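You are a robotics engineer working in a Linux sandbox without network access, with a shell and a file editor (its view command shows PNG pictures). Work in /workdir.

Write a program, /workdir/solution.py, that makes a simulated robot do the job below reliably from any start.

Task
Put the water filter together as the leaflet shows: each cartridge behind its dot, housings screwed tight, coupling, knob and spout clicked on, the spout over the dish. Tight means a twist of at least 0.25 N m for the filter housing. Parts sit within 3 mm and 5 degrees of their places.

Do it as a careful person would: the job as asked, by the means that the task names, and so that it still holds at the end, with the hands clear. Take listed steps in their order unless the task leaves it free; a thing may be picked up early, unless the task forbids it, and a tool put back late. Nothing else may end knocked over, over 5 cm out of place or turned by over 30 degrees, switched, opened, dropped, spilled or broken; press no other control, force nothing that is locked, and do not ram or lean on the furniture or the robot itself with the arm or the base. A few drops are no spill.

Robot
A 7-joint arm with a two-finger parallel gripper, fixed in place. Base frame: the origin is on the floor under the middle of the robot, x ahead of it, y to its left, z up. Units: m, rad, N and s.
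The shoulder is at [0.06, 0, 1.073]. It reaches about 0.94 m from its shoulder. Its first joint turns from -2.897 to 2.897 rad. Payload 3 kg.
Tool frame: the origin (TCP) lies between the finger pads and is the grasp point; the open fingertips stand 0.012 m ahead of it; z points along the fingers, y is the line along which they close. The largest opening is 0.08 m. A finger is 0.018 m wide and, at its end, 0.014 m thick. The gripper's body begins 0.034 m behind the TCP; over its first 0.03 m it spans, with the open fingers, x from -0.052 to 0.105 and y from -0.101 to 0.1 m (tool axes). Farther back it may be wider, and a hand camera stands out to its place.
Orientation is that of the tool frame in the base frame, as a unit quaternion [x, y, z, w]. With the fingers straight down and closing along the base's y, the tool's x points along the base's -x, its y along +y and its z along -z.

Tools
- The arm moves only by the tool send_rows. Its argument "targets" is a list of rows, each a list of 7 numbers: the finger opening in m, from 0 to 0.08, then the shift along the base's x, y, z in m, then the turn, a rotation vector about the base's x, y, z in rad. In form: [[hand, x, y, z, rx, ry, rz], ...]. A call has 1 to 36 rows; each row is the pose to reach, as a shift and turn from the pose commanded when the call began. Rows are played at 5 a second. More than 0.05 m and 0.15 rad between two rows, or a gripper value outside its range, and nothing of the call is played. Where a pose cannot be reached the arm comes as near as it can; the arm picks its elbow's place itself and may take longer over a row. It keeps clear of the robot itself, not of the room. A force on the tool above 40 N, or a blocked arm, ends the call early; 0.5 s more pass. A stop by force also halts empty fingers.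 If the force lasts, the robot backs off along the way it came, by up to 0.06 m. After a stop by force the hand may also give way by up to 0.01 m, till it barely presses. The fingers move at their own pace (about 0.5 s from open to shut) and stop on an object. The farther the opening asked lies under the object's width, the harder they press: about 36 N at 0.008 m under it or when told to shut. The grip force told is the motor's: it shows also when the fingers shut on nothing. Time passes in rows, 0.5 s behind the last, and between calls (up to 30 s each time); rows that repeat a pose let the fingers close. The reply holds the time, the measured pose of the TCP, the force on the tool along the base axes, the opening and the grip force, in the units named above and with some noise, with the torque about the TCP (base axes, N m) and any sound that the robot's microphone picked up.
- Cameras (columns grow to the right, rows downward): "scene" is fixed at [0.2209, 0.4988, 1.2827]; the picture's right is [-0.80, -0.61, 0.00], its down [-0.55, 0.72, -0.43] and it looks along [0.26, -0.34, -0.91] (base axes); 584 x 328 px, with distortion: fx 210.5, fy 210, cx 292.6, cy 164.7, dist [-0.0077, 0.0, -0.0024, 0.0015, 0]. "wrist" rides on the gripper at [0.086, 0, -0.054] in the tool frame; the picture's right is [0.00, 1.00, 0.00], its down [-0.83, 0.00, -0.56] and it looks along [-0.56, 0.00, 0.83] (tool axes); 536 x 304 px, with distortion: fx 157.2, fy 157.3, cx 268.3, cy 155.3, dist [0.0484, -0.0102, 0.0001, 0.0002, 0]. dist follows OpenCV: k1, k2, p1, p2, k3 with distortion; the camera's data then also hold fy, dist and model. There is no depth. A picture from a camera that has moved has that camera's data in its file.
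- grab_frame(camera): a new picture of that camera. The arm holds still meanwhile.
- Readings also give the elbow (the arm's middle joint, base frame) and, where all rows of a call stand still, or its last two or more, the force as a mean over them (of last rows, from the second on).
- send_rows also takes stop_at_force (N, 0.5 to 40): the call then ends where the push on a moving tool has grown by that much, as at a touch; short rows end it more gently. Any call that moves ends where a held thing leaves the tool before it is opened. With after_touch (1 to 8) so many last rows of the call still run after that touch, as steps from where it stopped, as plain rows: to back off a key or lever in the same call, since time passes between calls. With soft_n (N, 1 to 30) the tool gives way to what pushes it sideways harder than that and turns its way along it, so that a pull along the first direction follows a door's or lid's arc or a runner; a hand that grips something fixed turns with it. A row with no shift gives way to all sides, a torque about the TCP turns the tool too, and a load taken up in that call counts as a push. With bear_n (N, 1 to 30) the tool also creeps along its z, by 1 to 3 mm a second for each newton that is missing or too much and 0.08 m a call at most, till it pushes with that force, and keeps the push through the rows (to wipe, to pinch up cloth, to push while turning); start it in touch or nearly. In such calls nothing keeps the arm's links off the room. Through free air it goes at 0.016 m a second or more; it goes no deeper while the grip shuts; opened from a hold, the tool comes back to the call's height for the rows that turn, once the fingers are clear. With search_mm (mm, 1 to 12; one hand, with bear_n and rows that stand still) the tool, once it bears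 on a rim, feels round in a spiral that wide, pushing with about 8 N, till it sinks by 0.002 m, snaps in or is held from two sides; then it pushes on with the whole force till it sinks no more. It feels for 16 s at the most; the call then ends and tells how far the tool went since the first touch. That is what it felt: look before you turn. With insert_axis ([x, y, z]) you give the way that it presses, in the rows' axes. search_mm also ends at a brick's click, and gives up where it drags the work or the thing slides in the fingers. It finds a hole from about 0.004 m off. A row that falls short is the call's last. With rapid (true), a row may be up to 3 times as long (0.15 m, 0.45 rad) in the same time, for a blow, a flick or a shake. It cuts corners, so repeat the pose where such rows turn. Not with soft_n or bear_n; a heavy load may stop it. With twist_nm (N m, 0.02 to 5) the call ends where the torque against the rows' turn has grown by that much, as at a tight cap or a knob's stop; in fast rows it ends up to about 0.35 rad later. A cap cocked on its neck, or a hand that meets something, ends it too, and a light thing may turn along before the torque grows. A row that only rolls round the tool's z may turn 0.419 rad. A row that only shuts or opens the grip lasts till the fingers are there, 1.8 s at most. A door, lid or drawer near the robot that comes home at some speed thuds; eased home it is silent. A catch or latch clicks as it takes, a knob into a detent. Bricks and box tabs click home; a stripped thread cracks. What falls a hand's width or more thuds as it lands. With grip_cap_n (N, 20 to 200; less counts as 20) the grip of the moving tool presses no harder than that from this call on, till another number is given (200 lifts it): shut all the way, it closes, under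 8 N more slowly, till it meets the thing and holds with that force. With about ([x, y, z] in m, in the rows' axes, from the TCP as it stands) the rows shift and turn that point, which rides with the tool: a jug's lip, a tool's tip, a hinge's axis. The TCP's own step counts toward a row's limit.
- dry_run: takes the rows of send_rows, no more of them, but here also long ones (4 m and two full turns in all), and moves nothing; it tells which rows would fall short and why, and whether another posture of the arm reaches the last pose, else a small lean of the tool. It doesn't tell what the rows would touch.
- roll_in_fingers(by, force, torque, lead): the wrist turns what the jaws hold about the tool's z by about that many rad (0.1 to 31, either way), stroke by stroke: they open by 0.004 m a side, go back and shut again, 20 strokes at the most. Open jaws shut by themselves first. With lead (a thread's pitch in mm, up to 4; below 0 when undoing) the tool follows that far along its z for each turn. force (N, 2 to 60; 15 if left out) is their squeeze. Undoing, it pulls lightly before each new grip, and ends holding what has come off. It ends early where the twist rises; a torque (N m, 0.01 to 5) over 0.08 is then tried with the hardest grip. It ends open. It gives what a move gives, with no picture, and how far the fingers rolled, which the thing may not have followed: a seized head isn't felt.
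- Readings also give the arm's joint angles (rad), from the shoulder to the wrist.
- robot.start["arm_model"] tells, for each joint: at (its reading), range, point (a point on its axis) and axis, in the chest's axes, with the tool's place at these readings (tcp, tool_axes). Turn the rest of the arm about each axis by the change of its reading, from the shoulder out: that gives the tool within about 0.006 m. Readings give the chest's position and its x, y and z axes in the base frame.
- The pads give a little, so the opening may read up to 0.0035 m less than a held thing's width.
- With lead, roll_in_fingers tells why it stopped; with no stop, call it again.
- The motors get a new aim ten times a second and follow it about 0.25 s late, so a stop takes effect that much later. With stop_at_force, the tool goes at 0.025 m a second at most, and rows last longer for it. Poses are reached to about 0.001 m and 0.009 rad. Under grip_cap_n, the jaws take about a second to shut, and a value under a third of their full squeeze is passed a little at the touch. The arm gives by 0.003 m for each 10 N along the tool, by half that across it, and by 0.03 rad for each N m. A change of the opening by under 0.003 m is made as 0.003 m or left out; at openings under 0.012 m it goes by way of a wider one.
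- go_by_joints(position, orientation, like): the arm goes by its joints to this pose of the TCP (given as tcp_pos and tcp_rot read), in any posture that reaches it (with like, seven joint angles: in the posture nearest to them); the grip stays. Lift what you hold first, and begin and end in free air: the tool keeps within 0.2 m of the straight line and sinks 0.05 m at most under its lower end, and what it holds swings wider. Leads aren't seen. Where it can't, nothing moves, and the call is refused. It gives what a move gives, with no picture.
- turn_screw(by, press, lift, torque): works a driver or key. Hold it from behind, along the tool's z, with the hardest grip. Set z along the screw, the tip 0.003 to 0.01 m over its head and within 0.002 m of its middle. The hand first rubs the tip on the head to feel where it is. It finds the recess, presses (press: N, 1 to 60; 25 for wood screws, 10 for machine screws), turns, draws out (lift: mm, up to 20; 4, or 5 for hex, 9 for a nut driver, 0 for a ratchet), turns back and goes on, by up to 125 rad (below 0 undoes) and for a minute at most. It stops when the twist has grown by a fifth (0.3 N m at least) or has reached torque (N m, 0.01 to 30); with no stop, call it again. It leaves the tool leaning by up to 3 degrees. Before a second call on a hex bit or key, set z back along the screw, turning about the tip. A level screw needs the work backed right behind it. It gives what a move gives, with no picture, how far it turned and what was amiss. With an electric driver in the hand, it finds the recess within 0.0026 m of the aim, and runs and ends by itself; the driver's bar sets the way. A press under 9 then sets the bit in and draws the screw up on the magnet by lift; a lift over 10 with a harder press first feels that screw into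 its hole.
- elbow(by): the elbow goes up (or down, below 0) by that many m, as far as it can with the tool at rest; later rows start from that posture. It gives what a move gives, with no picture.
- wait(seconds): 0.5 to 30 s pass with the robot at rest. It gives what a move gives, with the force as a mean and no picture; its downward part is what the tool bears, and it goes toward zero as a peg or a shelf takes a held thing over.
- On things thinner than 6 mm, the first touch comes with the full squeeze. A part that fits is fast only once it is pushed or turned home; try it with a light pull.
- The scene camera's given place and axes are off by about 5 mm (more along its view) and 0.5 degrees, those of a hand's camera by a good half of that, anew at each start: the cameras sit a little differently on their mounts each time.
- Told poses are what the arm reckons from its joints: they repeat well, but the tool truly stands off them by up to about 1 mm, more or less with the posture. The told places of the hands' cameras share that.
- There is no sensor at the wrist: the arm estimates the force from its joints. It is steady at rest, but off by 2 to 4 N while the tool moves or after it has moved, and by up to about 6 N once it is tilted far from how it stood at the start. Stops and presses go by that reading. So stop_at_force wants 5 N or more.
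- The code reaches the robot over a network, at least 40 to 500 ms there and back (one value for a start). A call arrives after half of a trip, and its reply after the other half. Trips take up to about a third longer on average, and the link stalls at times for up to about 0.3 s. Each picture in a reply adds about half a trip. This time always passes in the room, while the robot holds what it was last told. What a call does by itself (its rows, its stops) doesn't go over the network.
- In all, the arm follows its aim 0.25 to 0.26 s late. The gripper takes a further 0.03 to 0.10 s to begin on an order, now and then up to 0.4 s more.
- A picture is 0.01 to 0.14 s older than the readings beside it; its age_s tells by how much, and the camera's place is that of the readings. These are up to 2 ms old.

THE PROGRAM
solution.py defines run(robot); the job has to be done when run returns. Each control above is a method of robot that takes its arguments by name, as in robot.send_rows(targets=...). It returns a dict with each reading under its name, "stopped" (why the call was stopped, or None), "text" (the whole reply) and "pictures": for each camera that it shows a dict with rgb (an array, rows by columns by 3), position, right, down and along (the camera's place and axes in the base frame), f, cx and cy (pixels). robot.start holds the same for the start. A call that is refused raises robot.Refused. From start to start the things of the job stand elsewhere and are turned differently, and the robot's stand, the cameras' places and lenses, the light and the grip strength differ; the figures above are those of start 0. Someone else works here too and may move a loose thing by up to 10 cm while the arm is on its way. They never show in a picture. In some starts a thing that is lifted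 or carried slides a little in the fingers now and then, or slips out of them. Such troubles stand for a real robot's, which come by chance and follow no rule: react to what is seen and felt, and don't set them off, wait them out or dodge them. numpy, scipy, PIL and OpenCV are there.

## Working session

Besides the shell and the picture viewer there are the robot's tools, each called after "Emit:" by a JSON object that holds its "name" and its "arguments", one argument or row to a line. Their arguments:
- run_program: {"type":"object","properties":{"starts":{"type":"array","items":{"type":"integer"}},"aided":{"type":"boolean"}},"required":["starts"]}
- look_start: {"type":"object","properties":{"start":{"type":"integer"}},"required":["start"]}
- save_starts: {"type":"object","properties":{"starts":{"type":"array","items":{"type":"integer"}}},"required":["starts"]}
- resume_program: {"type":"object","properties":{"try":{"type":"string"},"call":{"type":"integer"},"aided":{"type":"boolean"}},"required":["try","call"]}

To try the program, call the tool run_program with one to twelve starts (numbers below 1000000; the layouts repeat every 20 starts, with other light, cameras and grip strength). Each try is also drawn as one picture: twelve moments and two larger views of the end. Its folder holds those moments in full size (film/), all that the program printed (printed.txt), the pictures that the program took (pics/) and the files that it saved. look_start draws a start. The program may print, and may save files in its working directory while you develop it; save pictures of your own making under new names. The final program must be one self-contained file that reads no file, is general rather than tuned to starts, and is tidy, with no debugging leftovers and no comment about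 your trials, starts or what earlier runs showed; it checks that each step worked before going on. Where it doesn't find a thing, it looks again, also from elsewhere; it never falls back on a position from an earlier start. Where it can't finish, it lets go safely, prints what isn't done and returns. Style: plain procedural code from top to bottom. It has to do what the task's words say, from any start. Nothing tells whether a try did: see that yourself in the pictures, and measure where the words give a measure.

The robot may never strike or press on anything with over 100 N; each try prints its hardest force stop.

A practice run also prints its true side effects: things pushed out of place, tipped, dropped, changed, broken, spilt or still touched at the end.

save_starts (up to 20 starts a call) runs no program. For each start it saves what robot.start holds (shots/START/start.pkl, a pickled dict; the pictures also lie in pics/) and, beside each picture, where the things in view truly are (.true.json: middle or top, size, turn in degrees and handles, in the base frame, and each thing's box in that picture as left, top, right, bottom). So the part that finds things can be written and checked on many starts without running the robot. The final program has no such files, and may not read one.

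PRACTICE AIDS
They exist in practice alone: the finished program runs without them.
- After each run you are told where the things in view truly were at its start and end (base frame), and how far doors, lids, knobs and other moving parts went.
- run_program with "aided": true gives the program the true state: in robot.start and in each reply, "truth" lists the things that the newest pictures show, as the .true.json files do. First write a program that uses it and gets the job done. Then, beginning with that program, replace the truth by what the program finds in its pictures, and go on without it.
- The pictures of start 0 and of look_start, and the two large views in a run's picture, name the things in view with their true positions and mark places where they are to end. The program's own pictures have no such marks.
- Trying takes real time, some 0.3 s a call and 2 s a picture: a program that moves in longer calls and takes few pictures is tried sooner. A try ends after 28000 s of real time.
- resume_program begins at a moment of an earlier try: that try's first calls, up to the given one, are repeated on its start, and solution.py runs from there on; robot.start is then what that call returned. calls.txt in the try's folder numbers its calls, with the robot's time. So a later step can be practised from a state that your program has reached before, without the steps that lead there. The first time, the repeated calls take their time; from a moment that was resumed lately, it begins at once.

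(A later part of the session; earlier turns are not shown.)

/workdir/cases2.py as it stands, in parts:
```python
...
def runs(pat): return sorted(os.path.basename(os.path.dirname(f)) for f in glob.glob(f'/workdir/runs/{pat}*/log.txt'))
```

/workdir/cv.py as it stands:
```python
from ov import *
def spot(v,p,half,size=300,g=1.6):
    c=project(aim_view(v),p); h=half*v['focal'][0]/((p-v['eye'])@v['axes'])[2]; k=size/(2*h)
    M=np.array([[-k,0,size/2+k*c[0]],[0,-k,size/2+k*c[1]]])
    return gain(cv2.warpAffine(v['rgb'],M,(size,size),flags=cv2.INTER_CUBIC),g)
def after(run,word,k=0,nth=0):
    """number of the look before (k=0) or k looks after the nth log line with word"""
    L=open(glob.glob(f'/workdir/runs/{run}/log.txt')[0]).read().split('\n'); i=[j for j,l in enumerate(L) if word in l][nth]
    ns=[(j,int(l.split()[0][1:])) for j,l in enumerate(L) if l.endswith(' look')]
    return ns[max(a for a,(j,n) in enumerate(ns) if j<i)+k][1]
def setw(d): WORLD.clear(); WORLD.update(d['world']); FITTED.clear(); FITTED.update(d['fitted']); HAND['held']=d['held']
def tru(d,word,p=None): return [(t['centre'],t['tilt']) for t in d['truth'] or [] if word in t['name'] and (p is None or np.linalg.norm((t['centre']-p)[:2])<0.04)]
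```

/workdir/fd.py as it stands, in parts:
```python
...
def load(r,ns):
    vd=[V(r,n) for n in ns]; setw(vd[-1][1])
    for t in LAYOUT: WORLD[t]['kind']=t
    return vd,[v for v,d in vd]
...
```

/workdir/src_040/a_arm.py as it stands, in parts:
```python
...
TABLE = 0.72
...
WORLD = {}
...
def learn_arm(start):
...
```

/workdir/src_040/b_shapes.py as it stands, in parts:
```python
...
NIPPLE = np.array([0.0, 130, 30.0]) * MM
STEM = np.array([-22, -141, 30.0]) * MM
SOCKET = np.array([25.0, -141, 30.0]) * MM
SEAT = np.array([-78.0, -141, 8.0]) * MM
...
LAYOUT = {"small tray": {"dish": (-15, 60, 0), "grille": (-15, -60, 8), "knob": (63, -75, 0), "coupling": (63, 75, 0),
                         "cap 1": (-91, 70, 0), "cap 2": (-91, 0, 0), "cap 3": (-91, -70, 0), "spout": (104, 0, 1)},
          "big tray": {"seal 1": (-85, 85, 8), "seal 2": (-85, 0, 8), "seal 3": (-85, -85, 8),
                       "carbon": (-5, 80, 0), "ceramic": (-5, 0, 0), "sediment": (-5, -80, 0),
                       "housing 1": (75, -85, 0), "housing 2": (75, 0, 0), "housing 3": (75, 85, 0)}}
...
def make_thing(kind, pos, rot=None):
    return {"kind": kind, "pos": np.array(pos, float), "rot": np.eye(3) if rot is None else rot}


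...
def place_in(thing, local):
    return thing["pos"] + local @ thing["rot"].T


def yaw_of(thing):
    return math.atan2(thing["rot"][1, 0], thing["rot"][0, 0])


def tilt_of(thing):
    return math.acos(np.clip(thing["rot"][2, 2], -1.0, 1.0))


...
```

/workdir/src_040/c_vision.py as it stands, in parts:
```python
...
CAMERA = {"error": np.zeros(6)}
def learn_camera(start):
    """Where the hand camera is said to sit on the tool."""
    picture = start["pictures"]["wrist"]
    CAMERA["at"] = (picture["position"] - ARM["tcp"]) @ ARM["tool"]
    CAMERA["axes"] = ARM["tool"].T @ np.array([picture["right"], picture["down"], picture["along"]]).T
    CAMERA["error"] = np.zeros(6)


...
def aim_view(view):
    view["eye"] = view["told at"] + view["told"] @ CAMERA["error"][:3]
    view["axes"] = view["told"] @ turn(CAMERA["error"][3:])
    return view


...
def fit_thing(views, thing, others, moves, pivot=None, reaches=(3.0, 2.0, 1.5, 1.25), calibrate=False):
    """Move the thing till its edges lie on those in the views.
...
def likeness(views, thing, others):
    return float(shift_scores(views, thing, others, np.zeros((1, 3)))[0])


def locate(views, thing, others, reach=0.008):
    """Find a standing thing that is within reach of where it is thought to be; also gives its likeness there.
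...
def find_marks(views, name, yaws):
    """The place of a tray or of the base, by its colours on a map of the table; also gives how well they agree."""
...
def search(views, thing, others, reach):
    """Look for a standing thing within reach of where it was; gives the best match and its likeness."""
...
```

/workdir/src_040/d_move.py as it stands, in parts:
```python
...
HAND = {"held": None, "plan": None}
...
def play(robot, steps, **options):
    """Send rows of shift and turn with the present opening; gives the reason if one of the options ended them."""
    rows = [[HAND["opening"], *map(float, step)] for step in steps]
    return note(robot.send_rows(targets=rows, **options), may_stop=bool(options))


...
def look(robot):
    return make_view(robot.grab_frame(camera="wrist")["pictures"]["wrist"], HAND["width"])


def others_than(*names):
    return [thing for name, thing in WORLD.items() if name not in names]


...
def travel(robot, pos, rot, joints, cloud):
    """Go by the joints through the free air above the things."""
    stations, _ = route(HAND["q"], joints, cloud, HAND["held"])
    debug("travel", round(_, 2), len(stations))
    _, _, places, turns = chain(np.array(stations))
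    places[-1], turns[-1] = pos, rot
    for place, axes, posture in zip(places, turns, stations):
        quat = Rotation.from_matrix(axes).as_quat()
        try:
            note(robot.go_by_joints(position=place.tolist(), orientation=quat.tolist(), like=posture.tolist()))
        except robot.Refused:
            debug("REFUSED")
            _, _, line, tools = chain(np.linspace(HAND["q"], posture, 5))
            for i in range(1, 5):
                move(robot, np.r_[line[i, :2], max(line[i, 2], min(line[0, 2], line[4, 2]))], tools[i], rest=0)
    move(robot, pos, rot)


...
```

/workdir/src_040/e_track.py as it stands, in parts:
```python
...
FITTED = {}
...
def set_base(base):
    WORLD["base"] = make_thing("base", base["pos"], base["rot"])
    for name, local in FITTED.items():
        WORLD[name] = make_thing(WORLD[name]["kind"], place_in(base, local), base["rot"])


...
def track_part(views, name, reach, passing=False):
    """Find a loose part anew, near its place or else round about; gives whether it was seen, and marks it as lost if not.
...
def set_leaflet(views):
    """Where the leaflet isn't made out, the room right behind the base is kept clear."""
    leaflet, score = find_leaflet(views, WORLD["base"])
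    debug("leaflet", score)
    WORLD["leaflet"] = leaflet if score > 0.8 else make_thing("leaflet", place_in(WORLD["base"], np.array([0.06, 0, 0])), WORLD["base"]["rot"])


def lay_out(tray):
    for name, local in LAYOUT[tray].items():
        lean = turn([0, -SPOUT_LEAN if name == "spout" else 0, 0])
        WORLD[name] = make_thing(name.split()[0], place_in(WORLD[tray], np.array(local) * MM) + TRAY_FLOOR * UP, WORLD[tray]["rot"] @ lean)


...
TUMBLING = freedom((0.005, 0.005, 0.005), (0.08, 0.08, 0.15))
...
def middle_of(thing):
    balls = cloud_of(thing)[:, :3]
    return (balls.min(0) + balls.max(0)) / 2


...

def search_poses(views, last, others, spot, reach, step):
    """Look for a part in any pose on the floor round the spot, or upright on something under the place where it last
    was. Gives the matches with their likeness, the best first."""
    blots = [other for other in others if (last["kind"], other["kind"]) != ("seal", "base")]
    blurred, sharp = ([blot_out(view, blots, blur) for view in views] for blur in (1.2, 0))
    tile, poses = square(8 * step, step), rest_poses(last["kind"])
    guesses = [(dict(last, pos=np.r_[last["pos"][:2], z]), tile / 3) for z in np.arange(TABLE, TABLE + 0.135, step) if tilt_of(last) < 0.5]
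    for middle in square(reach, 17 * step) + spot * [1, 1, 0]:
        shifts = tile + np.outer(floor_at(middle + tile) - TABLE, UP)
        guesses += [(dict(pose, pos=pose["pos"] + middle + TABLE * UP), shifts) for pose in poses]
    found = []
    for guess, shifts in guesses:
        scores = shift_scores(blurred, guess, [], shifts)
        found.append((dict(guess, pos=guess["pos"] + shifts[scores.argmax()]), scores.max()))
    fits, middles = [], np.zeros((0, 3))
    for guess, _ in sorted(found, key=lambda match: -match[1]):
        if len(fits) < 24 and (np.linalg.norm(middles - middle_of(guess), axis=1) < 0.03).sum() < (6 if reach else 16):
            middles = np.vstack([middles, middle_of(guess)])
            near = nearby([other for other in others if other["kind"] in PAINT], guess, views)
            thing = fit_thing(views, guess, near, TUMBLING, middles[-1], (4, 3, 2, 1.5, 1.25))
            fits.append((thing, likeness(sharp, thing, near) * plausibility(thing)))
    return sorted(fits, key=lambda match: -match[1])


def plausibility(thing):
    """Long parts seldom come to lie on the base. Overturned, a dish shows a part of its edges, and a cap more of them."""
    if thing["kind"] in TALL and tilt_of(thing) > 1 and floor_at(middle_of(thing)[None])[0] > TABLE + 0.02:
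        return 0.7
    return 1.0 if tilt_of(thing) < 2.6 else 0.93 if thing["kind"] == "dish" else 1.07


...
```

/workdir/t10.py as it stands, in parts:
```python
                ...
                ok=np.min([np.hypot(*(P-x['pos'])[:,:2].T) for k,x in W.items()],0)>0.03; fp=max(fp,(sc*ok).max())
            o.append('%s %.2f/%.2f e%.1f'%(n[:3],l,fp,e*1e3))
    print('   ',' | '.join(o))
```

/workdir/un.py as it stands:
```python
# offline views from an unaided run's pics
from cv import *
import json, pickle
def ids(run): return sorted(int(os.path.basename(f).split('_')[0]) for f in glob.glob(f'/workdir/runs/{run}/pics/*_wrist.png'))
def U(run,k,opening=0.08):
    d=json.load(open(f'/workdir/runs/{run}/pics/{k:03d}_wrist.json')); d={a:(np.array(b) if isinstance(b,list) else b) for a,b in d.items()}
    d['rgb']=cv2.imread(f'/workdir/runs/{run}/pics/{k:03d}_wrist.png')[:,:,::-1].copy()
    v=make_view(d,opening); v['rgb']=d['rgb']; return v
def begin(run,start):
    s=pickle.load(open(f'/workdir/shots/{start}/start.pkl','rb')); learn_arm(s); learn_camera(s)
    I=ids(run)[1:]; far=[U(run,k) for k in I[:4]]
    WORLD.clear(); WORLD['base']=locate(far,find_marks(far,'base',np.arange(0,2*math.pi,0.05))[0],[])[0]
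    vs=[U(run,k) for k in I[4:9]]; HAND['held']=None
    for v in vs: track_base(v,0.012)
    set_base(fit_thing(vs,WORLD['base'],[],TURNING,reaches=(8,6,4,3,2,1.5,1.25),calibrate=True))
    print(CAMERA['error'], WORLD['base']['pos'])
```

View /workdir/v/a.png

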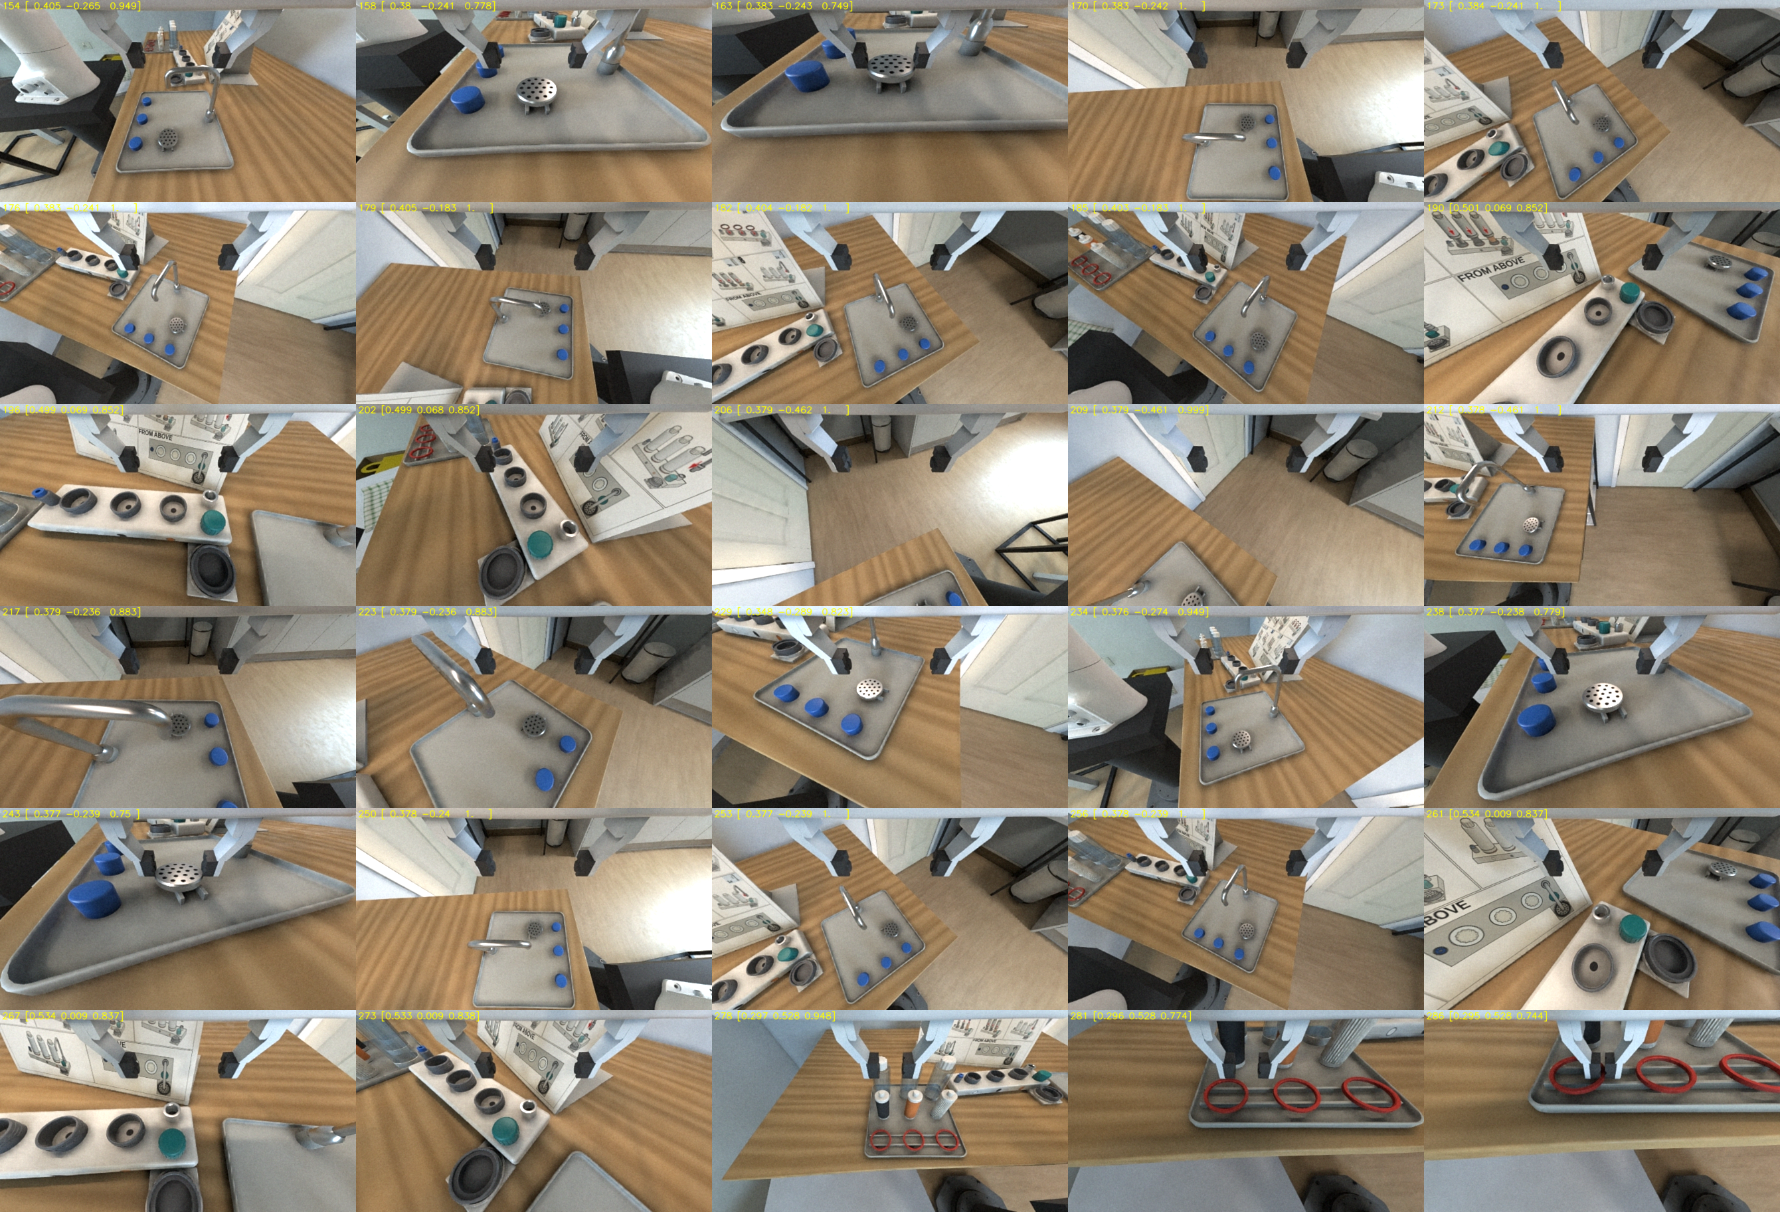

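```bash
cd /workdir && cat > t2.py <<'E'
import cv2,glob,numpy as np
ims=[]
for s in range(112,124):
    im=cv2.imread(f'runs/041_start{s}/film.png')
    im=im[618:981,640:1280]
    im=cv2.resize(im,(600,340)); cv2.putText(im,str(s),(5,20),0,0.7,(0,255,255),2); ims.append(im)
cv2.imwrite('v/b.png',np.vstack([np.hstack(ims[i:i+3]) for i in range(0,12,3)]))
E
python t2.py; cat > t.py <<'E'
import glob,re
for f in sorted(glob.glob('runs/03[1-6]*/log.txt')+glob.glob('runs/040*/log.txt')):
    part=None; out=[]; lastp=''; since=0
    for l in open(f):
        l=l.strip()
        if l.startswith('====='): part=l[6:]
        if part!='grille': continue
        if l.startswith('#') and ' p[' in l:
            lastp=re.search(r' p\[.*?, .*?, (.*?)\]',l)[1]; w=re.search(r' w(\S+)',l)[1]; since+=1
        if l.startswith('grip '): out.append('G z%s w%s %s'%(lastp,w,l.split()[-1])); since=0
        if l.startswith('gap '): out.append('gap%.1f'%float(l.split()[-1]))
        if l.startswith('TROUBLE'): out.append('!%s(%d)'%('slip' if 'slipped' in l else l[8:30],since))
    if out: print(f[5:-8],' '.join(out)[:200])
E
python t.py
```

```text
031_start0 G z0.7496 w0.0465 T[0.1,-0.2,0.0]0
031_start14 !the fingers met someth(12)
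031_start2 G z0.7488 w0.0462 T[-2.4,-1.0,0.8]0
032_start6 G z0.7491 w0.0465 T[-1.3,0.5,-0.1]0 !DROPPED on purpose(5) G z0.7419 w0.0465 T[-0.6,-0.7,0.2]0 gap0.1
033_start20 G z0.7482 w0.0466 T[1.3,1.0,0.2]0 gap0.2
033_start23 G z0.7492 w0.0466 T[-0.6,-0.9,0.3]0 gap0.9
033_start27 G z0.7485 w0.0466 T[0.3,-1.9,-0.1]0 gap-0.1
033_start29 G z0.749 w0.0464 T[-0.0,0.9,-0.1]0 gap-0.2
033_start30 G z0.7483 w0.0465 T[-1.6,0.6,-0.1]0 gap0.1
033_start31 G z0.7487 w0.0464 T[-0.2,0.2,-0.0]0 gap-0.0
033_start32 G z0.7495 w0.0462 T[-0.3,0.1,-0.2]1 !slip(4) G z0.8721 w0.0112 0.35 G z0.7402 w0.0462 T[1.7,-0.7,0.0]0 gap0.3
033_start33 G z0.7481 w0.0468 T[-1.8,0.2,0.1]0 gap0.2
033_start35 G z0.7509 w0.0462 T[0.8,0.1,-1.1]0 gap0.2
033_start37 G z0.7483 w0.0467 T[-0.1,-0.1,-0.1]0 gap-0.2
033_start38 G z0.7484 w0.0468 T[-0.9,-0.1,0.5]0 gap0.0
033_start39 G z0.7493 w0.0464 T[0.3,-0.9,-0.0]0 gap0.3
034_start41 G z0.748 w0.0462 T[-1.6,0.6,0.2]0 gap0.4
034_start45 G z0.7482 w0.0466 T[0.0,-0.3,0.3]0 gap0.1
034_start47 G z0.7486 w0.0461 T[-0.6,0.7,0.2]0 gap-0.1
034_start49 G z0.7491 w0.0463 T[-0.5,-0.9,0.4]0 !DROPPED on purpose(5) G z0.7585 w0.0461 T[-0.1,-0.7,0.1]180 gap0.2
034_start59 G z0.7501 w0.0466 T[-0.6,-0.5,-0.3]0 gap-0.3
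035_start61 G z0.7478 w0.0463 T[-1.0,-0.0,0.0]0 gap0.9
035_start62 G z0.7498 w0.0463 T[0.4,0.5,-0.3]0 gap0.3
035_start63 G z0.7509 w0.0464 T[-0.1,1.1,-0.3]0 gap0.5
035_start64 G z0.7493 w0.0462 T[-0.2,0.1,-0.2]0 gap0.7
035_start65 G z0.7482 w0.0466 T[0.7,-0.7,-0.1]0 gap0.2
035_start66 G z0.7507 w0.0464 T[-2.1,-1.6,1.4]0 gap0.3
035_start67 G z0.7488 w0.0464 T[0.4,0.3,-0.0]0 gap-0.1
035_start68 G z0.75 w0.0462 T[-1.5,-0.1,0.5]0 gap0.6
035_start69 G z0.7492 w0.0464 T[-1.0,-0.6,0.1]0 gap0.6
035_start74 G z0.7495 w0.0464 T[-0.2,-0.1,0.2]0 !the part doesn't line (28) gap2.6
035_start76 G z0.75 w0.0463 T[-0.9,0.5,0.2]0 gap0.1
035_start79 G z0.7495 w0.0465 T[-0.1,0.5,-0.3]0 gap0.4Traceback (most recent call last):
  File "/workdir/t.py", line 11, in <module>
    if l.startswith('gap '): out.append('gap%.1f'%float(l.split()[-1]))
                                                  ~~~~~^^^^^^^^^^^^^^^
ValueError: could not convert string to float: '0)'
```

View /workdir/v/b.png

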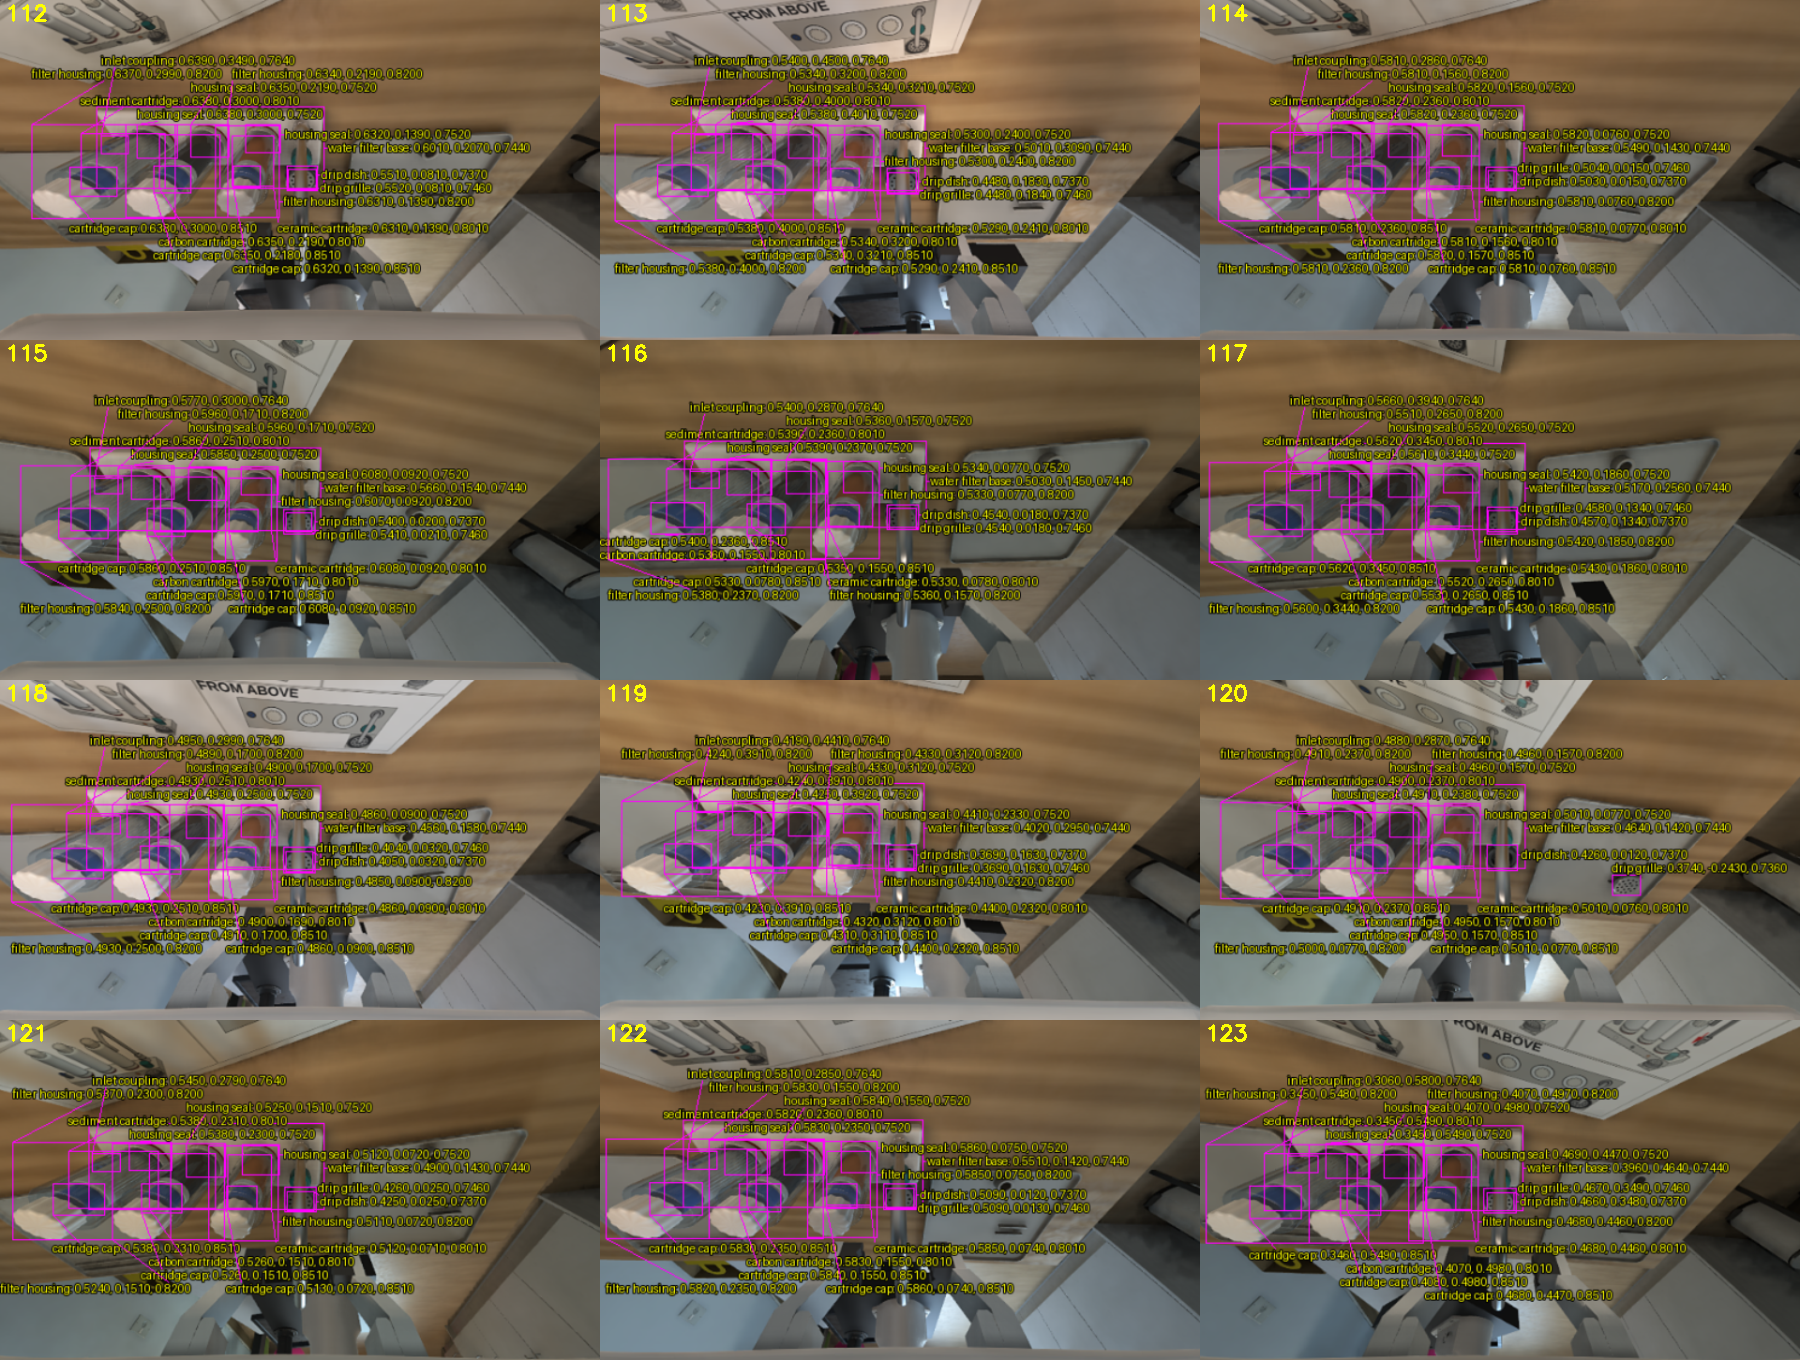

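```bash
cd /workdir && for s in 121 122; do echo $s; grep -n -B1 -A4 roll_in runs/041_start$s/calls.txt | cut -d: -f2 | sed 's/^[0-9]*-//' | tr '\n' ';' | sed 's/send_rows/s/g;s/go_by_joints/J/g;s/grab_frame/LOOK/g;s/--/\n/g'; echo; done; grep -h -A1 -E "roll_" runs/035_start6[12]/log.txt | cut -c1-420 | head -12; grep -h "twist" runs/03[345]*/log.txt | grep -v '^#' | awk '{print $2,$3}' | sort -n | awk '{printf "%s ",$1}' | cut -c1-900
```

```text
121
681 1029.5 s s;682 1100.4 s roll_in_fingers;683 1102.0 s s;684 1103.2 s s;685 1104.7 s s;686 1106.8 s s;-;722 1163.0 s s;723 1234.1 s roll_in_fingers;724 1235.7 s s;725 1237.1 s s;726 1238.6 s s;727 1240.8 s s;-;767 1301.3 s s;768 1376.4 s roll_in_fingers;769 1378.0 s s;770 1379.3 s s;771 1380.8 s s;772 1382.9 s s;
122
672 934.2 s s;673 1007.4 s roll_in_fingers;674 1008.9 s s;675 1010.2 s s;676 1011.6 s s;677 1013.6 s s;-;713 1065.7 s s;714 1138.3 s roll_in_fingers;715 1139.7 s s;716 1141.3 s s;717 1142.7 s s;718 1144.8 s s;-;758 1200.1 s s;759 1273.5 s roll_in_fingers;760 1274.9 s s;761 1276.1 s s;762 1277.5 s s;763 1279.5 s s;
#690 roll_ {'by': 20, 'force': 25, 'torque': 0.42, 'lead': 3} t1235 p[0.5111, 0.0725, 0.8811] F[0.5, 0.0, 0.1] T[0.07, 0.04, 0.01] w0.0545 q[0.1, 0.1, 0.1, 2.6, -0.0, 0.5, -0.4] mean force: [0.28, -0.22, 0.1] | fingers rolled: 15.917 | strokes: 7 | stopped: the twist at the wrist rose to the torque asked for
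    screwed [-0.8149, -0.2124, -0.4]
--
#729 roll_ {'by': 20, 'force': 25, 'torque': 0.42, 'lead': 3} t1374 p[0.5245, 0.1515, 0.8823] F[-0.6, 0.3, 1.1] T[0.02, -0.1, 0.0] w0.0542 q[0.2, 0.2, 0.2, 2.4, -0.1, 0.5, -0.2] mean force: [-0.29, 0.03, 1.12] | fingers rolled: 15.743 | strokes: 7 | stopped: the twist at the wrist rose to the torque asked for
    screwed [-0.32, 0.0126, 0.8]
--
#768 roll_ {'by': 20, 'force': 25, 'torque': 0.42, 'lead': 3} t1513 p[0.5384, 0.2303, 0.8849] F[0.4, 0.7, 1.6] T[0.11, -0.05, -0.01] w0.0535 q[0.2, 0.2, 0.2, 2.3, -0.1, 0.6, -0.2] mean force: [0.35, 0.72, 1.53] | fingers rolled: 15.638 | strokes: 7 | stopped: the twist at the wrist rose to the torque asked for
    screwed [-0.826, 0.1347, 3.4]
--
#638 roll_ {'by': 20, 'force': 25, 'torque': 0.42, 'lead': 3} t996 p[0.5851, 0.0743, 0.882] F[-0.6, -0.8, -1.0] T[0.0, -0.12, 0.0] w0.0543 q[0.1, 0.2, 0.1, 2.3, -0.0, 0.6, -0.4] mean force: [-0.7, -0.79, -0.97] | fingers rolled: 15.935 | strokes: 8 | stopped: the twist at the wrist rose to the torque asked for
    screwed [-1.2903, -0.8709, 0.5]
--
-0.49 -0.46 -0.45 -0.38 -0.36 -0.36 -0.33 -0.31 -0.3 -0.29 -0.29 -0.28 -0.28 -0.27 -0.25 -0.23 -0.23 -0.2 -0.2 -0.19 -0.15 -0.1 -0.09 -0.08 -0.08 -0.08 -0.07 -0.07 -0.06 -0.06 -0.05 -0.04 -0.04 -0.04 -0.03 -0.02 -0.02 -0.01 0 0.01 0.02 0.03 0.05 0.06 0.06 0.06 0.07 0.07 0.07 0.08 0.09 0.1 0.1 0.1 0.12 0.13 0.14 0.16 0.18 0.24 0.26 0.29 0.34 0.35 0.36 0.4 0.43 0.44 0.46 0.52 0.6 
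```

```bash
cd /workdir && cat ov.py | head -30; cat cases2.py | head -20; grep -n -A14 "def likeness" src/c_vision.py; grep -n -A22 "def shift_scores" src/c_vision.py; grep -n "grille" src/b_shapes.py src/c_vision.py; grep -n -A22 "^def make_view" src/c_vision.py;  grep -n -A12 "^PAINT" src/*.py
```

```text
from dv import *
from pv import P
import os
def V(run,n):
    d=P(run,n); CAMERA['at']=d['at']; CAMERA['axes']=d['axes']; CAMERA['error']=d['err']
    v=make_view(d['p'],d['width']); v['rgb']=d['p']['rgb']; return v,d
def crop(v,things,size=320,pad=8,g=1.3,dots=True):
    allp=[seen_edges(aim_view(v),t,[o for o in things if o is not t])[1] for t in things]
    uv=allp[0] if len(allp[0]) else np.array([[0,0],[535,303.]])
    c=(uv.min(0)+uv.max(0))/2; h=np.ptp(uv,axis=0).max()/2+pad; k=size/(2*h)
    M=np.array([[-k,0,size/2+k*c[0]],[0,-k,size/2+k*c[1]]])
    im=gain(cv2.warpAffine(v.get('rgb',v['image']),M,(size,size),flags=cv2.INTER_CUBIC),g)
    if dots:
        for u in np.vstack(allp): cv2.circle(im,tuple(np.round((M[:,:2]@u+M[:,2])*16).astype(int).tolist()),14,(0,255,0),-1,cv2.LINE_AA,4)
    return im
def label(im,t): cv2.putText(im,str(t),(3,13),0,0.45,(255,255,0),1,cv2.LINE_AA); return im
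def out(ims,cols):
    if os.path.exists('/workdir/v/a.png'): os.remove('/workdir/v/a.png')
    save('a',sheet(ims,cols))
def nums(run): return [int(f[-8:-4]) for f in sorted(glob.glob(f'/workdir/runs/{run}'+('' if '_' in run else '*')+'/p[0-9]*.pkl'))]
def VS(run,sl=slice(None)): return [V(run,n)[0] for n in nums(run)[sl]]
from cv import *
import os
def looks(run):
    """(step, look number, following lines) for each look"""
    L=open(f'/workdir/runs/{run}/log.txt').read().split('\n'); step='study'; o=[]
    for j,l in enumerate(L):
        if '=====' in l: step=l.split('=====')[1].strip()
        if l.endswith(' look'):
            nx=[]
            for x in L[j+1:]:
                if x.startswith('#') or '=====' in x: break
                nx.append(x.strip())
            o.append((step,int(l.split()[0][1:]),nx))
    return o
def runs(pat): return sorted(os.path.basename(os.path.dirname(f)) for f in glob.glob(f'/workdir/runs/{pat}*/log.txt'))
215:def likeness(views, thing, others):
216-    return float(shift_scores(views, thing, others, np.zeros((1, 3)))[0])
217-
218-
219-def locate(views, thing, others, reach=0.008):
220-    """Find a standing thing that is within reach of where it is thought to be; also gives its likeness there.
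221-    The base is heavy, so it is rather taken to have stayed."""
222-    shifts = square(reach, reach / 8)
223-    odds = 1 - 0.3 * (thing["kind"] == "base") * np.linalg.norm(shifts, axis=1) / reach
224-    thing = dict(thing, pos=thing["pos"] + shifts[(odds * shift_scores(views, thing, others, shifts)).argmax()])
225-    moves = STANDING if thing["kind"] in PAINT and thing["kind"] not in ("base", "spout") and tilt_of(thing) < 1 else TURNING
226-    if thing["kind"] == "spout" and len(views) > 1:
227-        moves = LEANING
228-    thing = fit_thing(views, thing, others, moves)
229-    return thing, likeness(views, thing, others)
180:def shift_scores(views, thing, others, shifts):
181-    """For each small shift of the thing, how well its edges and its colour agree with the views."""
182-    edges, count, colour, spots = np.zeros(len(shifts)), 0, np.zeros(len(shifts)), 0
183-    tint, paint = paint_of(thing)
184-    for view in views:
185-        points, _, normals = seen_edges(view, thing, others)
186-        if len(points) >= 8:
187-            every = slice(None, None, 1 + len(points) // 110)
188-            moved = project(view, points[every] + shifts[:, None])
189-            edges += (edge_strength(view, moved, normals[every]) * in_picture(view, moved)).sum(1)
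190-            count += len(points[every])
191-            shown = paint[unhidden(view, paint, others)]
192-            if len(shown):
193-                colour += sample(view["tints"][tint], project(view, shown + shifts[:, None])).sum(1)
194-                spots += len(shown)
195-    return edges / (count + 5) * (0.3 + 0.7 * (colour + 0.5) / (spots + 1))
196-
197-
198-def square(reach, step):
199-    line = np.arange(-round(reach / step), round(reach / step) + 1) * step
200-    x, y = np.meshgrid(line, line)
201-    return np.c_[x.ravel(), y.ravel(), np.zeros(x.size)]
202-
src/b_shapes.py:38:    "grille": {"tubes": [(0, 0, 3, 8, 24, 0, 1.4, "t"), (0, 0, 1, 3, 23.8, 0, 0, "b"), (0, 0, 7.9, 8, 2, 0, 0, "t")]},
src/b_shapes.py:55:PAINT = {"dish": ("dark", circle(22, 8) + 14 * UP), "grille": ("holes", np.vstack([np.zeros((6, 3)), circle(9.3, 19), circle(18, 29)]) + 8 * UP),
src/b_shapes.py:68:LAYOUT = {"small tray": {"dish": (-15, 60, 0), "grille": (-15, -60, 8), "knob": (63, -75, 0), "coupling": (63, 75, 0),
16:def make_view(picture, opening):
17-    told = Rotation.from_matrix(np.array([picture["right"], picture["down"], picture["along"]]).T).as_matrix()
18-    tool = told @ CAMERA["axes"].T
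19-    image = cv2.GaussianBlur(picture["rgb"].astype(np.float32), (0, 0), 0.7)
20-    view = {"image": image, "told": told, "told at": np.array(picture["position"]), "opening": opening,
21-            "tool": tool, "tcp": picture["position"] - tool @ CAMERA["at"],
22-            "focal": np.array([picture["f"], picture.get("fy", picture["f"])]),
23-            "middle": np.array([picture["cx"], picture["cy"]]), "dist": np.array(picture.get("dist", np.zeros(5))),
24-            "slopes": slopes(image), "crisp": slopes(image - 0.9 * cv2.GaussianBlur(image, (0, 0), 3.0)),
25-            "level": image.mean(2) + 25, "tints": tints(image)}
26-    return aim_view(view)
27-
28-
29-def slopes(image):
30-    return [cv2.Sobel(image, cv2.CV_32F, *way, ksize=3, scale=0.125) for way in ((1, 0), (0, 1))]
31-
32-
33-def tints(image):
34-    """How much each pixel is of each colour, from 0 to 1; brightness is taken against that of the whole picture."""
35-    red, green, blue = np.log(image + 8).transpose(2, 0, 1)
36-    light = (red + green + blue) / 3
37-    light -= np.median(light[:len(light) * 2 // 3])
38-    levels = {"blue": np.minimum(blue - red - 0.35, 2 * (blue - green - 0.12)) / 0.3,
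src/b_shapes.py:55:PAINT = {"dish": ("dark", circle(22, 8) + 14 * UP), "grille": ("holes", np.vstack([np.zeros((6, 3)), circle(9.3, 19), circle(18, 29)]) + 8 * UP),
src/b_shapes.py-56-         "knob": ("teal", circle(9, 8) + 24 * UP), "coupling": ("bluer", circle(5.5, 8) + 27 * UP),
src/b_shapes.py-57-         "seal": ("red", circle(24.9, 24) + 2 * UP), "cap": ("blue", circle(9, 8) + 18 * UP),
src/b_shapes.py-58-         "sediment": CARTRIDGE_TOP, "carbon": CARTRIDGE_TOP, "ceramic": CARTRIDGE_TOP,
src/b_shapes.py-59-         "housing": ("white", circle(10, 8) + 133 * UP), "spout": ("grey", path(SPOUT_BENDS[3:5], 8)),
src/b_shapes.py-60-         "base": ("white", np.array([[x, y, 30] for x in (-33, 33) for y in (-120, -40, 40, 120)]))}
src/b_shapes.py-61-
src/b_shapes.py-62-CORE = path([[0, 0, 15], [0, 0, 75]], 8)
src/b_shapes.py:63:PAINT_LYING = {"sediment": ("white", CORE), "carbon": ("black", CORE), "ceramic": ("orange", CORE),
src/b_shapes.py-64-               "knob": ("teal", circle(11, 8) + 8 * UP), "cap": ("blue", circle(11, 8) + 6 * UP),
src/b_shapes.py-65-               "housing": ("white", CORE / 4 + 112 * UP)}
src/b_shapes.py-66-
src/b_shapes.py-67-# How the parts are laid out on their trays: where to look first.
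src/b_shapes.py-68-LAYOUT = {"small tray": {"dish": (-15, 60, 0), "grille": (-15, -60, 8), "knob": (63, -75, 0), "coupling": (63, 75, 0),
src/b_shapes.py-69-                         "cap 1": (-91, 70, 0), "cap 2": (-91, 0, 0), "cap 3": (-91, -70, 0), "spout": (104, 0, 1)},
src/b_shapes.py-70-          "big tray": {"seal 1": (-85, 85, 8), "seal 2": (-85, 0, 8), "seal 3": (-85, -85, 8),
src/b_shapes.py-71-                       "carbon": (-5, 80, 0), "ceramic": (-5, 0, 0), "sediment": (-5, -80, 0),
src/b_shapes.py-72-                       "housing 1": (75, -85, 0), "housing 2": (75, 0, 0), "housing 3": (75, 85, 0)}}
src/b_shapes.py-73-TRAY_FLOOR = 0.004
src/b_shapes.py-74-SPOUT_LEAN = 0.075
src/b_shapes.py-75-
```

```bash
cd /workdir && cat > t.py <<'E'
from un import *
run='041_start120'; begin(run,120)
I=ids(run); G=[int(l.split()[0]) for l in open(f'runs/{run}/calls.txt') if 'grab' in l]; m=dict(zip(G,I[1:]))
W=lambda k: aim_view(U(run,m[k]))
far=[W(k) for k in G[:4]]
for tray in LAYOUT:
    WORLD[tray]=locate(far,find_marks(far,tray,yaw_of(WORLD['base'])+np.arange(-1,1,0.05))[0],[])[0]; lay_out(tray)
set_leaflet(far+[W(k) for k in G[4:7]])
for n,k in (('small tray',G[10]),):
    WORLD[n]=locate([W(k)]+far,WORLD[n],[])[0]; lay_out(n)
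    for p in LAYOUT[n]: track_part([W(k)],p,0.01,passing=True)
for n,l in (('dish',SEAT),('knob',STEM),('coupling',NIPPLE)): FITTED[n]=l
set_base(WORLD['base'])
g=WORLD.pop('grille'); print(g['pos'])
pickle.dump((WORLD,FITTED,g,CAMERA['error']),open('w120.pkl','wb'))
others=others_than()
for ks,spot in (((170,173,176),(.383,-.242)),((179,182,185),(.405,-.183)),((250,253,256),(.378,-.24))):
    last=make_thing('grille',np.r_[spot,TABLE])
    r=search_poses([W(k) for k in ks],last,others,np.r_[spot,TABLE],0.2,0.006)
    print(ks,[(np.round(middle_of(t),3).tolist(),round(tilt_of(t),2),round(s,2)) for t,s in r[:8]])
    t=make_thing('grille',np.array([.378,-.24,.732])); vs=[W(k) for k in ks]; t=fit_thing(vs,t,[],TUMBLING,middle_of(t),(4,3,2,1.5,1.25)); print('true',middle_of(t),likeness(vs,t,[WORLD['spout']]))
for ks,spot in (((190,196,202),(.5,.069,.767)),((217,223,229),(.379,-.236,.736)),((261,267,273),(.534,.009,.752))):
    last=make_thing('grille',np.array(spot))
    r=search_poses([W(k) for k in ks],last,others,np.array(spot),0,0.003)
    print(ks,[(np.round(middle_of(t),3).tolist(),round(tilt_of(t),2),round(s,2)) for t,s in r[:3]])
print('socket',place_in(WORLD['base'],SOCKET))
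E
time python t.py
```

```text
    base [1.1 0.7] 0.04 0.67
    base [-1.9  0.4] -0.01 0.69
    base [3.2 1.6] -0.08 0.69
    base [-1.2 -1.7] -0.69 0.55
    base [-0.9 -0.7] -0.87 0.55
[ 1.24227853e-03 -2.76560222e-05 -3.78361267e-03 -5.70160570e-03
  2.09396459e-03  5.33651806e-04] [0.49595702 0.15680403 0.72      ]
    leaflet 15.355145507875609
    part dish [-1.8 -1.7] 0.39
    part grille [-5.5 -1.7] 0.33
    part knob [-5.4 -3.2] 0.7
    part coupling [-2.  -3.7] 0.64
    part cap 1 [-2.7 -0.7] 0.67
    part cap 2 [-4.  -0.7] 0.67
    part cap 3 [-5.7 -0.2] 0.67
    part spout [-10.   -3.4] 0.46
[ 0.38258965 -0.24067383  0.732     ]
(170, 173, 176) [([0.372, -0.246, 0.735], 0.27, 0.15), ([0.63, -0.056, 0.729], 0.27, 0.15), ([0.373, -0.246, 0.736], 0.27, 0.14), ([0.21, -0.109, 0.73], 0.25, 0.14), ([0.21, -0.129, 0.727], 0.25, 0.14), ([0.63, -0.06, 0.729], 0.31, 0.14), ([0.21, -0.107, 0.728], 0.24, 0.13), ([0.21, -0.111, 0.729], 0.24, 0.13)]
true [ 0.37802603 -0.23766279  0.73576637] 0.30333457873305353
(179, 182, 185) [([0.497, 0.071, 0.767], 0.05, 0.28), ([0.501, 0.068, 0.757], 0.28, 0.19), ([0.503, 0.068, 0.758], 0.28, 0.17), ([0.501, 0.07, 0.76], 0.02, 0.17), ([0.187, -0.104, 0.739], 0.01, 0.15), ([0.186, -0.103, 0.737], 0.01, 0.15), ([0.502, 0.071, 0.759], 0.26, 0.14), ([0.211, -0.118, 0.726], 0.29, 0.14)]
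true [ 0.37618463 -0.2412484   0.72876073] 0.13957061880034213
(250, 253, 256) [([0.63, -0.053, 0.729], 0.31, 0.17), ([0.21, -0.103, 0.73], 0.24, 0.14), ([0.629, -0.056, 0.729], 0.3, 0.14), ([0.366, -0.244, 0.725], 0.01, 0.14), ([0.21, -0.103, 0.729], 0.24, 0.14), ([0.211, -0.103, 0.726], 0.28, 0.14), ([0.21, -0.103, 0.727], 0.24, 0.13), ([0.209, -0.102, 0.728], 0.24, 0.13)]
true [ 0.37551083 -0.24200245  0.73669156] 0.30546878200703875
(190, 196, 202) [([0.498, 0.074, 0.767], 0.01, 0.15), ([0.497, 0.073, 0.769], 0.0, 0.15), ([0.5, 0.077, 0.761], 0.03, 0.13)]
(217, 223, 229) [([0.378, -0.238, 0.737], 0.03, 0.32), ([0.377, -0.237, 0.741], 0.11, 0.25), ([0.38, -0.238, 0.737], 0.11, 0.25)]
(261, 267, 273) [([0.54, 0.014, 0.742], 0.0, 0.24), ([0.536, 0.012, 0.747], 0.01, 0.24), ([0.539, 0.013, 0.744], 0.01, 0.23)]
socket [0.52983034 0.01766886 0.75      ]
real	0m29.419s
user	0m29.306s
sys	0m0.281s
```

```bash
cd /workdir && cat dv.py | head; cat > t.py <<'E'
from cases2 import *
import pickle,re
cases=[]
for run in runs('03')+runs('040'):
    L=open(f'runs/{run}/log.txt').read().split('\n'); on=False; buf=[]
    for l in L:
        if 'TROUBLE' in l and ('slipped' in l or 'DROPPED' in l) : on=part=='grille'; buf=[]
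        if '=====' in l: part=l.split('=====')[1].strip()
        if 'FOUND' in l: on=False
        if on and l.endswith(' look'):
            n=int(l.split()[0][1:]); v,d=V(run,n)
            if abs(v['tcp'][2]-1.0)<0.07:
                buf.append(n)
                if len(buf)==3:
                    ts=[t for k in buf for t in tru(V(run,k)[1],'grille')]
                    if ts: cases.append((run,buf,ts[0])); print(run,buf,ts[0],np.round(v['tcp'],2))
                    buf=[]
pickle.dump(cases,open('gc.pkl','wb'))
E
python t.py; nproc
```

```text
from tools import *
import tools
for f in ('a_arm','b_shapes','c_vision','d_move','e_track','f_job'): exec(open(f'/workdir/src/{f}.py').read())
def overlay(view,things,k=3,g=1.3,pad=12,rgb=None,full=False):
    im=gain(up(view['image'] if rgb is None else rgb,k),g); allp=[]
    for t in things:
        pts,px,nn=seen_edges(aim_view(view),t,[o for o in things if o is not t]); allp.append(px)
        for u in px: cv2.circle(im,(int(round((u[0]+.5)*k-.5)),int(round((u[1]+.5)*k-.5))),0 if k<3 else 1,(0,255,0),-1)
    uv=np.vstack(allp)
    if len(uv) and not full:
032_start6 [148, 151, 154] ([0.519, -0.144, 0.728], 0) [ 0.57 -0.29  1.  ]
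033_start32 [165, 168, 171] ([0.495, -0.216, 0.734], 17) [ 0.5  -0.22  1.  ]
034_start49 [180, 183, 186] ([0.386, -0.016, 0.746], 180) [0.5  0.03 1.  ]
040_start41 [155, 158, 161] ([0.381, -0.178, 0.728], 180) [ 0.4  -0.16  1.  ]
040_start45 [155, 158, 161] ([0.367, -0.276, 0.733], 166) [ 0.34 -0.26  1.  ]
2
```

```bash
cd /workdir && cat > t.py <<'E'
from un import *
import time,sys
cases=[]
for run,buf,t in pickle.load(open('gc.pkl','rb')):
    vs=[V(run,k) for k in buf]; d=vs[0][1]
    cases.append((run,[v for v,_ in vs],d['world'],d['fitted'],(d['at'],d['axes'],d['err']),np.array(t[0]),vs[1][0]['tcp']))
run='041_start120'; s=pickle.load(open('shots/120/start.pkl','rb')); learn_arm(s); learn_camera(s)
Wd,F,g,err=pickle.load(open('w120.pkl','rb')); CAMERA['error']=err
I=ids(run); G=[int(l.split()[0]) for l in open(f'runs/{run}/calls.txt') if 'grab' in l]; m=dict(zip(G,I[1:]))
for ks in ((170,173,176),(179,182,185),(250,253,256)):
    vs=[U(run,m[k]) for k in ks]
    cases.append((run,vs,dict(Wd,grille=make_thing('grille',np.r_[vs[1]['tcp'][:2],TABLE])),F,(CAMERA['at'],CAMERA['axes'],err),np.array([.377,-.24,.736]),vs[1]['tcp']))
src=open('src/e_track.py').read(); src=src[src.index('def search_poses'):src.index('def plausibility')]
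def variant(blur,step):
    g=dict(search_poses.__globals__); exec(src.replace('(1.2, 0)',f'({blur}, 0)'),g); return g['search_poses'],step
for blur,step in eval(sys.argv[1]):
    f,step=variant(blur,step); o=[]; t0=time.time()
    for run,vs,W,F,cam,true,tcp in cases:
        WORLD.clear(); WORLD.update(W); FITTED.clear(); FITTED.update(F); HAND['held']=None; CAMERA['at'],CAMERA['axes'],CAMERA['error']=cam
        last=WORLD['grille']; others=[x for n,x in WORLD.items() if n!='grille' and 'lost' not in x]
        r=f(vs,last,others,np.r_[tcp[:2],TABLE],0.2,step)
        good=[s for t,s in r if np.linalg.norm(middle_of(t)-true)<0.02]; bad=[s for t,s in r if np.linalg.norm(middle_of(t)-true)>0.03]
        o.append('%.2f/%.2f'%(max(good+[0]),max(bad+[0])))
    print(blur,step,o,round((time.time()-t0)/len(cases),1),flush=True)
E
(python t.py "[(1.2,.006),(0.6,.006),(1.2,.004)]" & python t.py "[(0.6,.004),(0.3,.003)]"; wait)
```

```text
1.2 0.006 ['0.43/0.14', '0.38/0.21', '0.00/0.28', '0.20/0.29', '0.16/0.15', '0.15/0.14', '0.00/0.28', '0.13/0.14'] 6.1
0.6 0.004 ['0.43/0.13', '0.41/0.21', '0.00/0.30', '0.22/0.27', '0.17/0.15', '0.18/0.13', '0.00/0.17', '0.20/0.14'] 10.9
0.6 0.006 ['0.41/0.14', '0.38/0.21', '0.00/0.28', '0.15/0.25', '0.16/0.15', '0.15/0.15', '0.00/0.28', '0.20/0.17'] 5.8
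1.2 0.004 ['0.43/0.13', '0.41/0.21', '0.00/0.28', '0.22/0.27', '0.19/0.15', '0.11/0.13', '0.00/0.19', '0.14/0.13'] 10.1
0.3 0.003 ['0.40/0.13', '0.41/0.21', '0.00/0.24', '0.22/0.29', '0.24/0.14', '0.19/0.14', '0.00/0.18', '0.20/0.15'] 15.2
```

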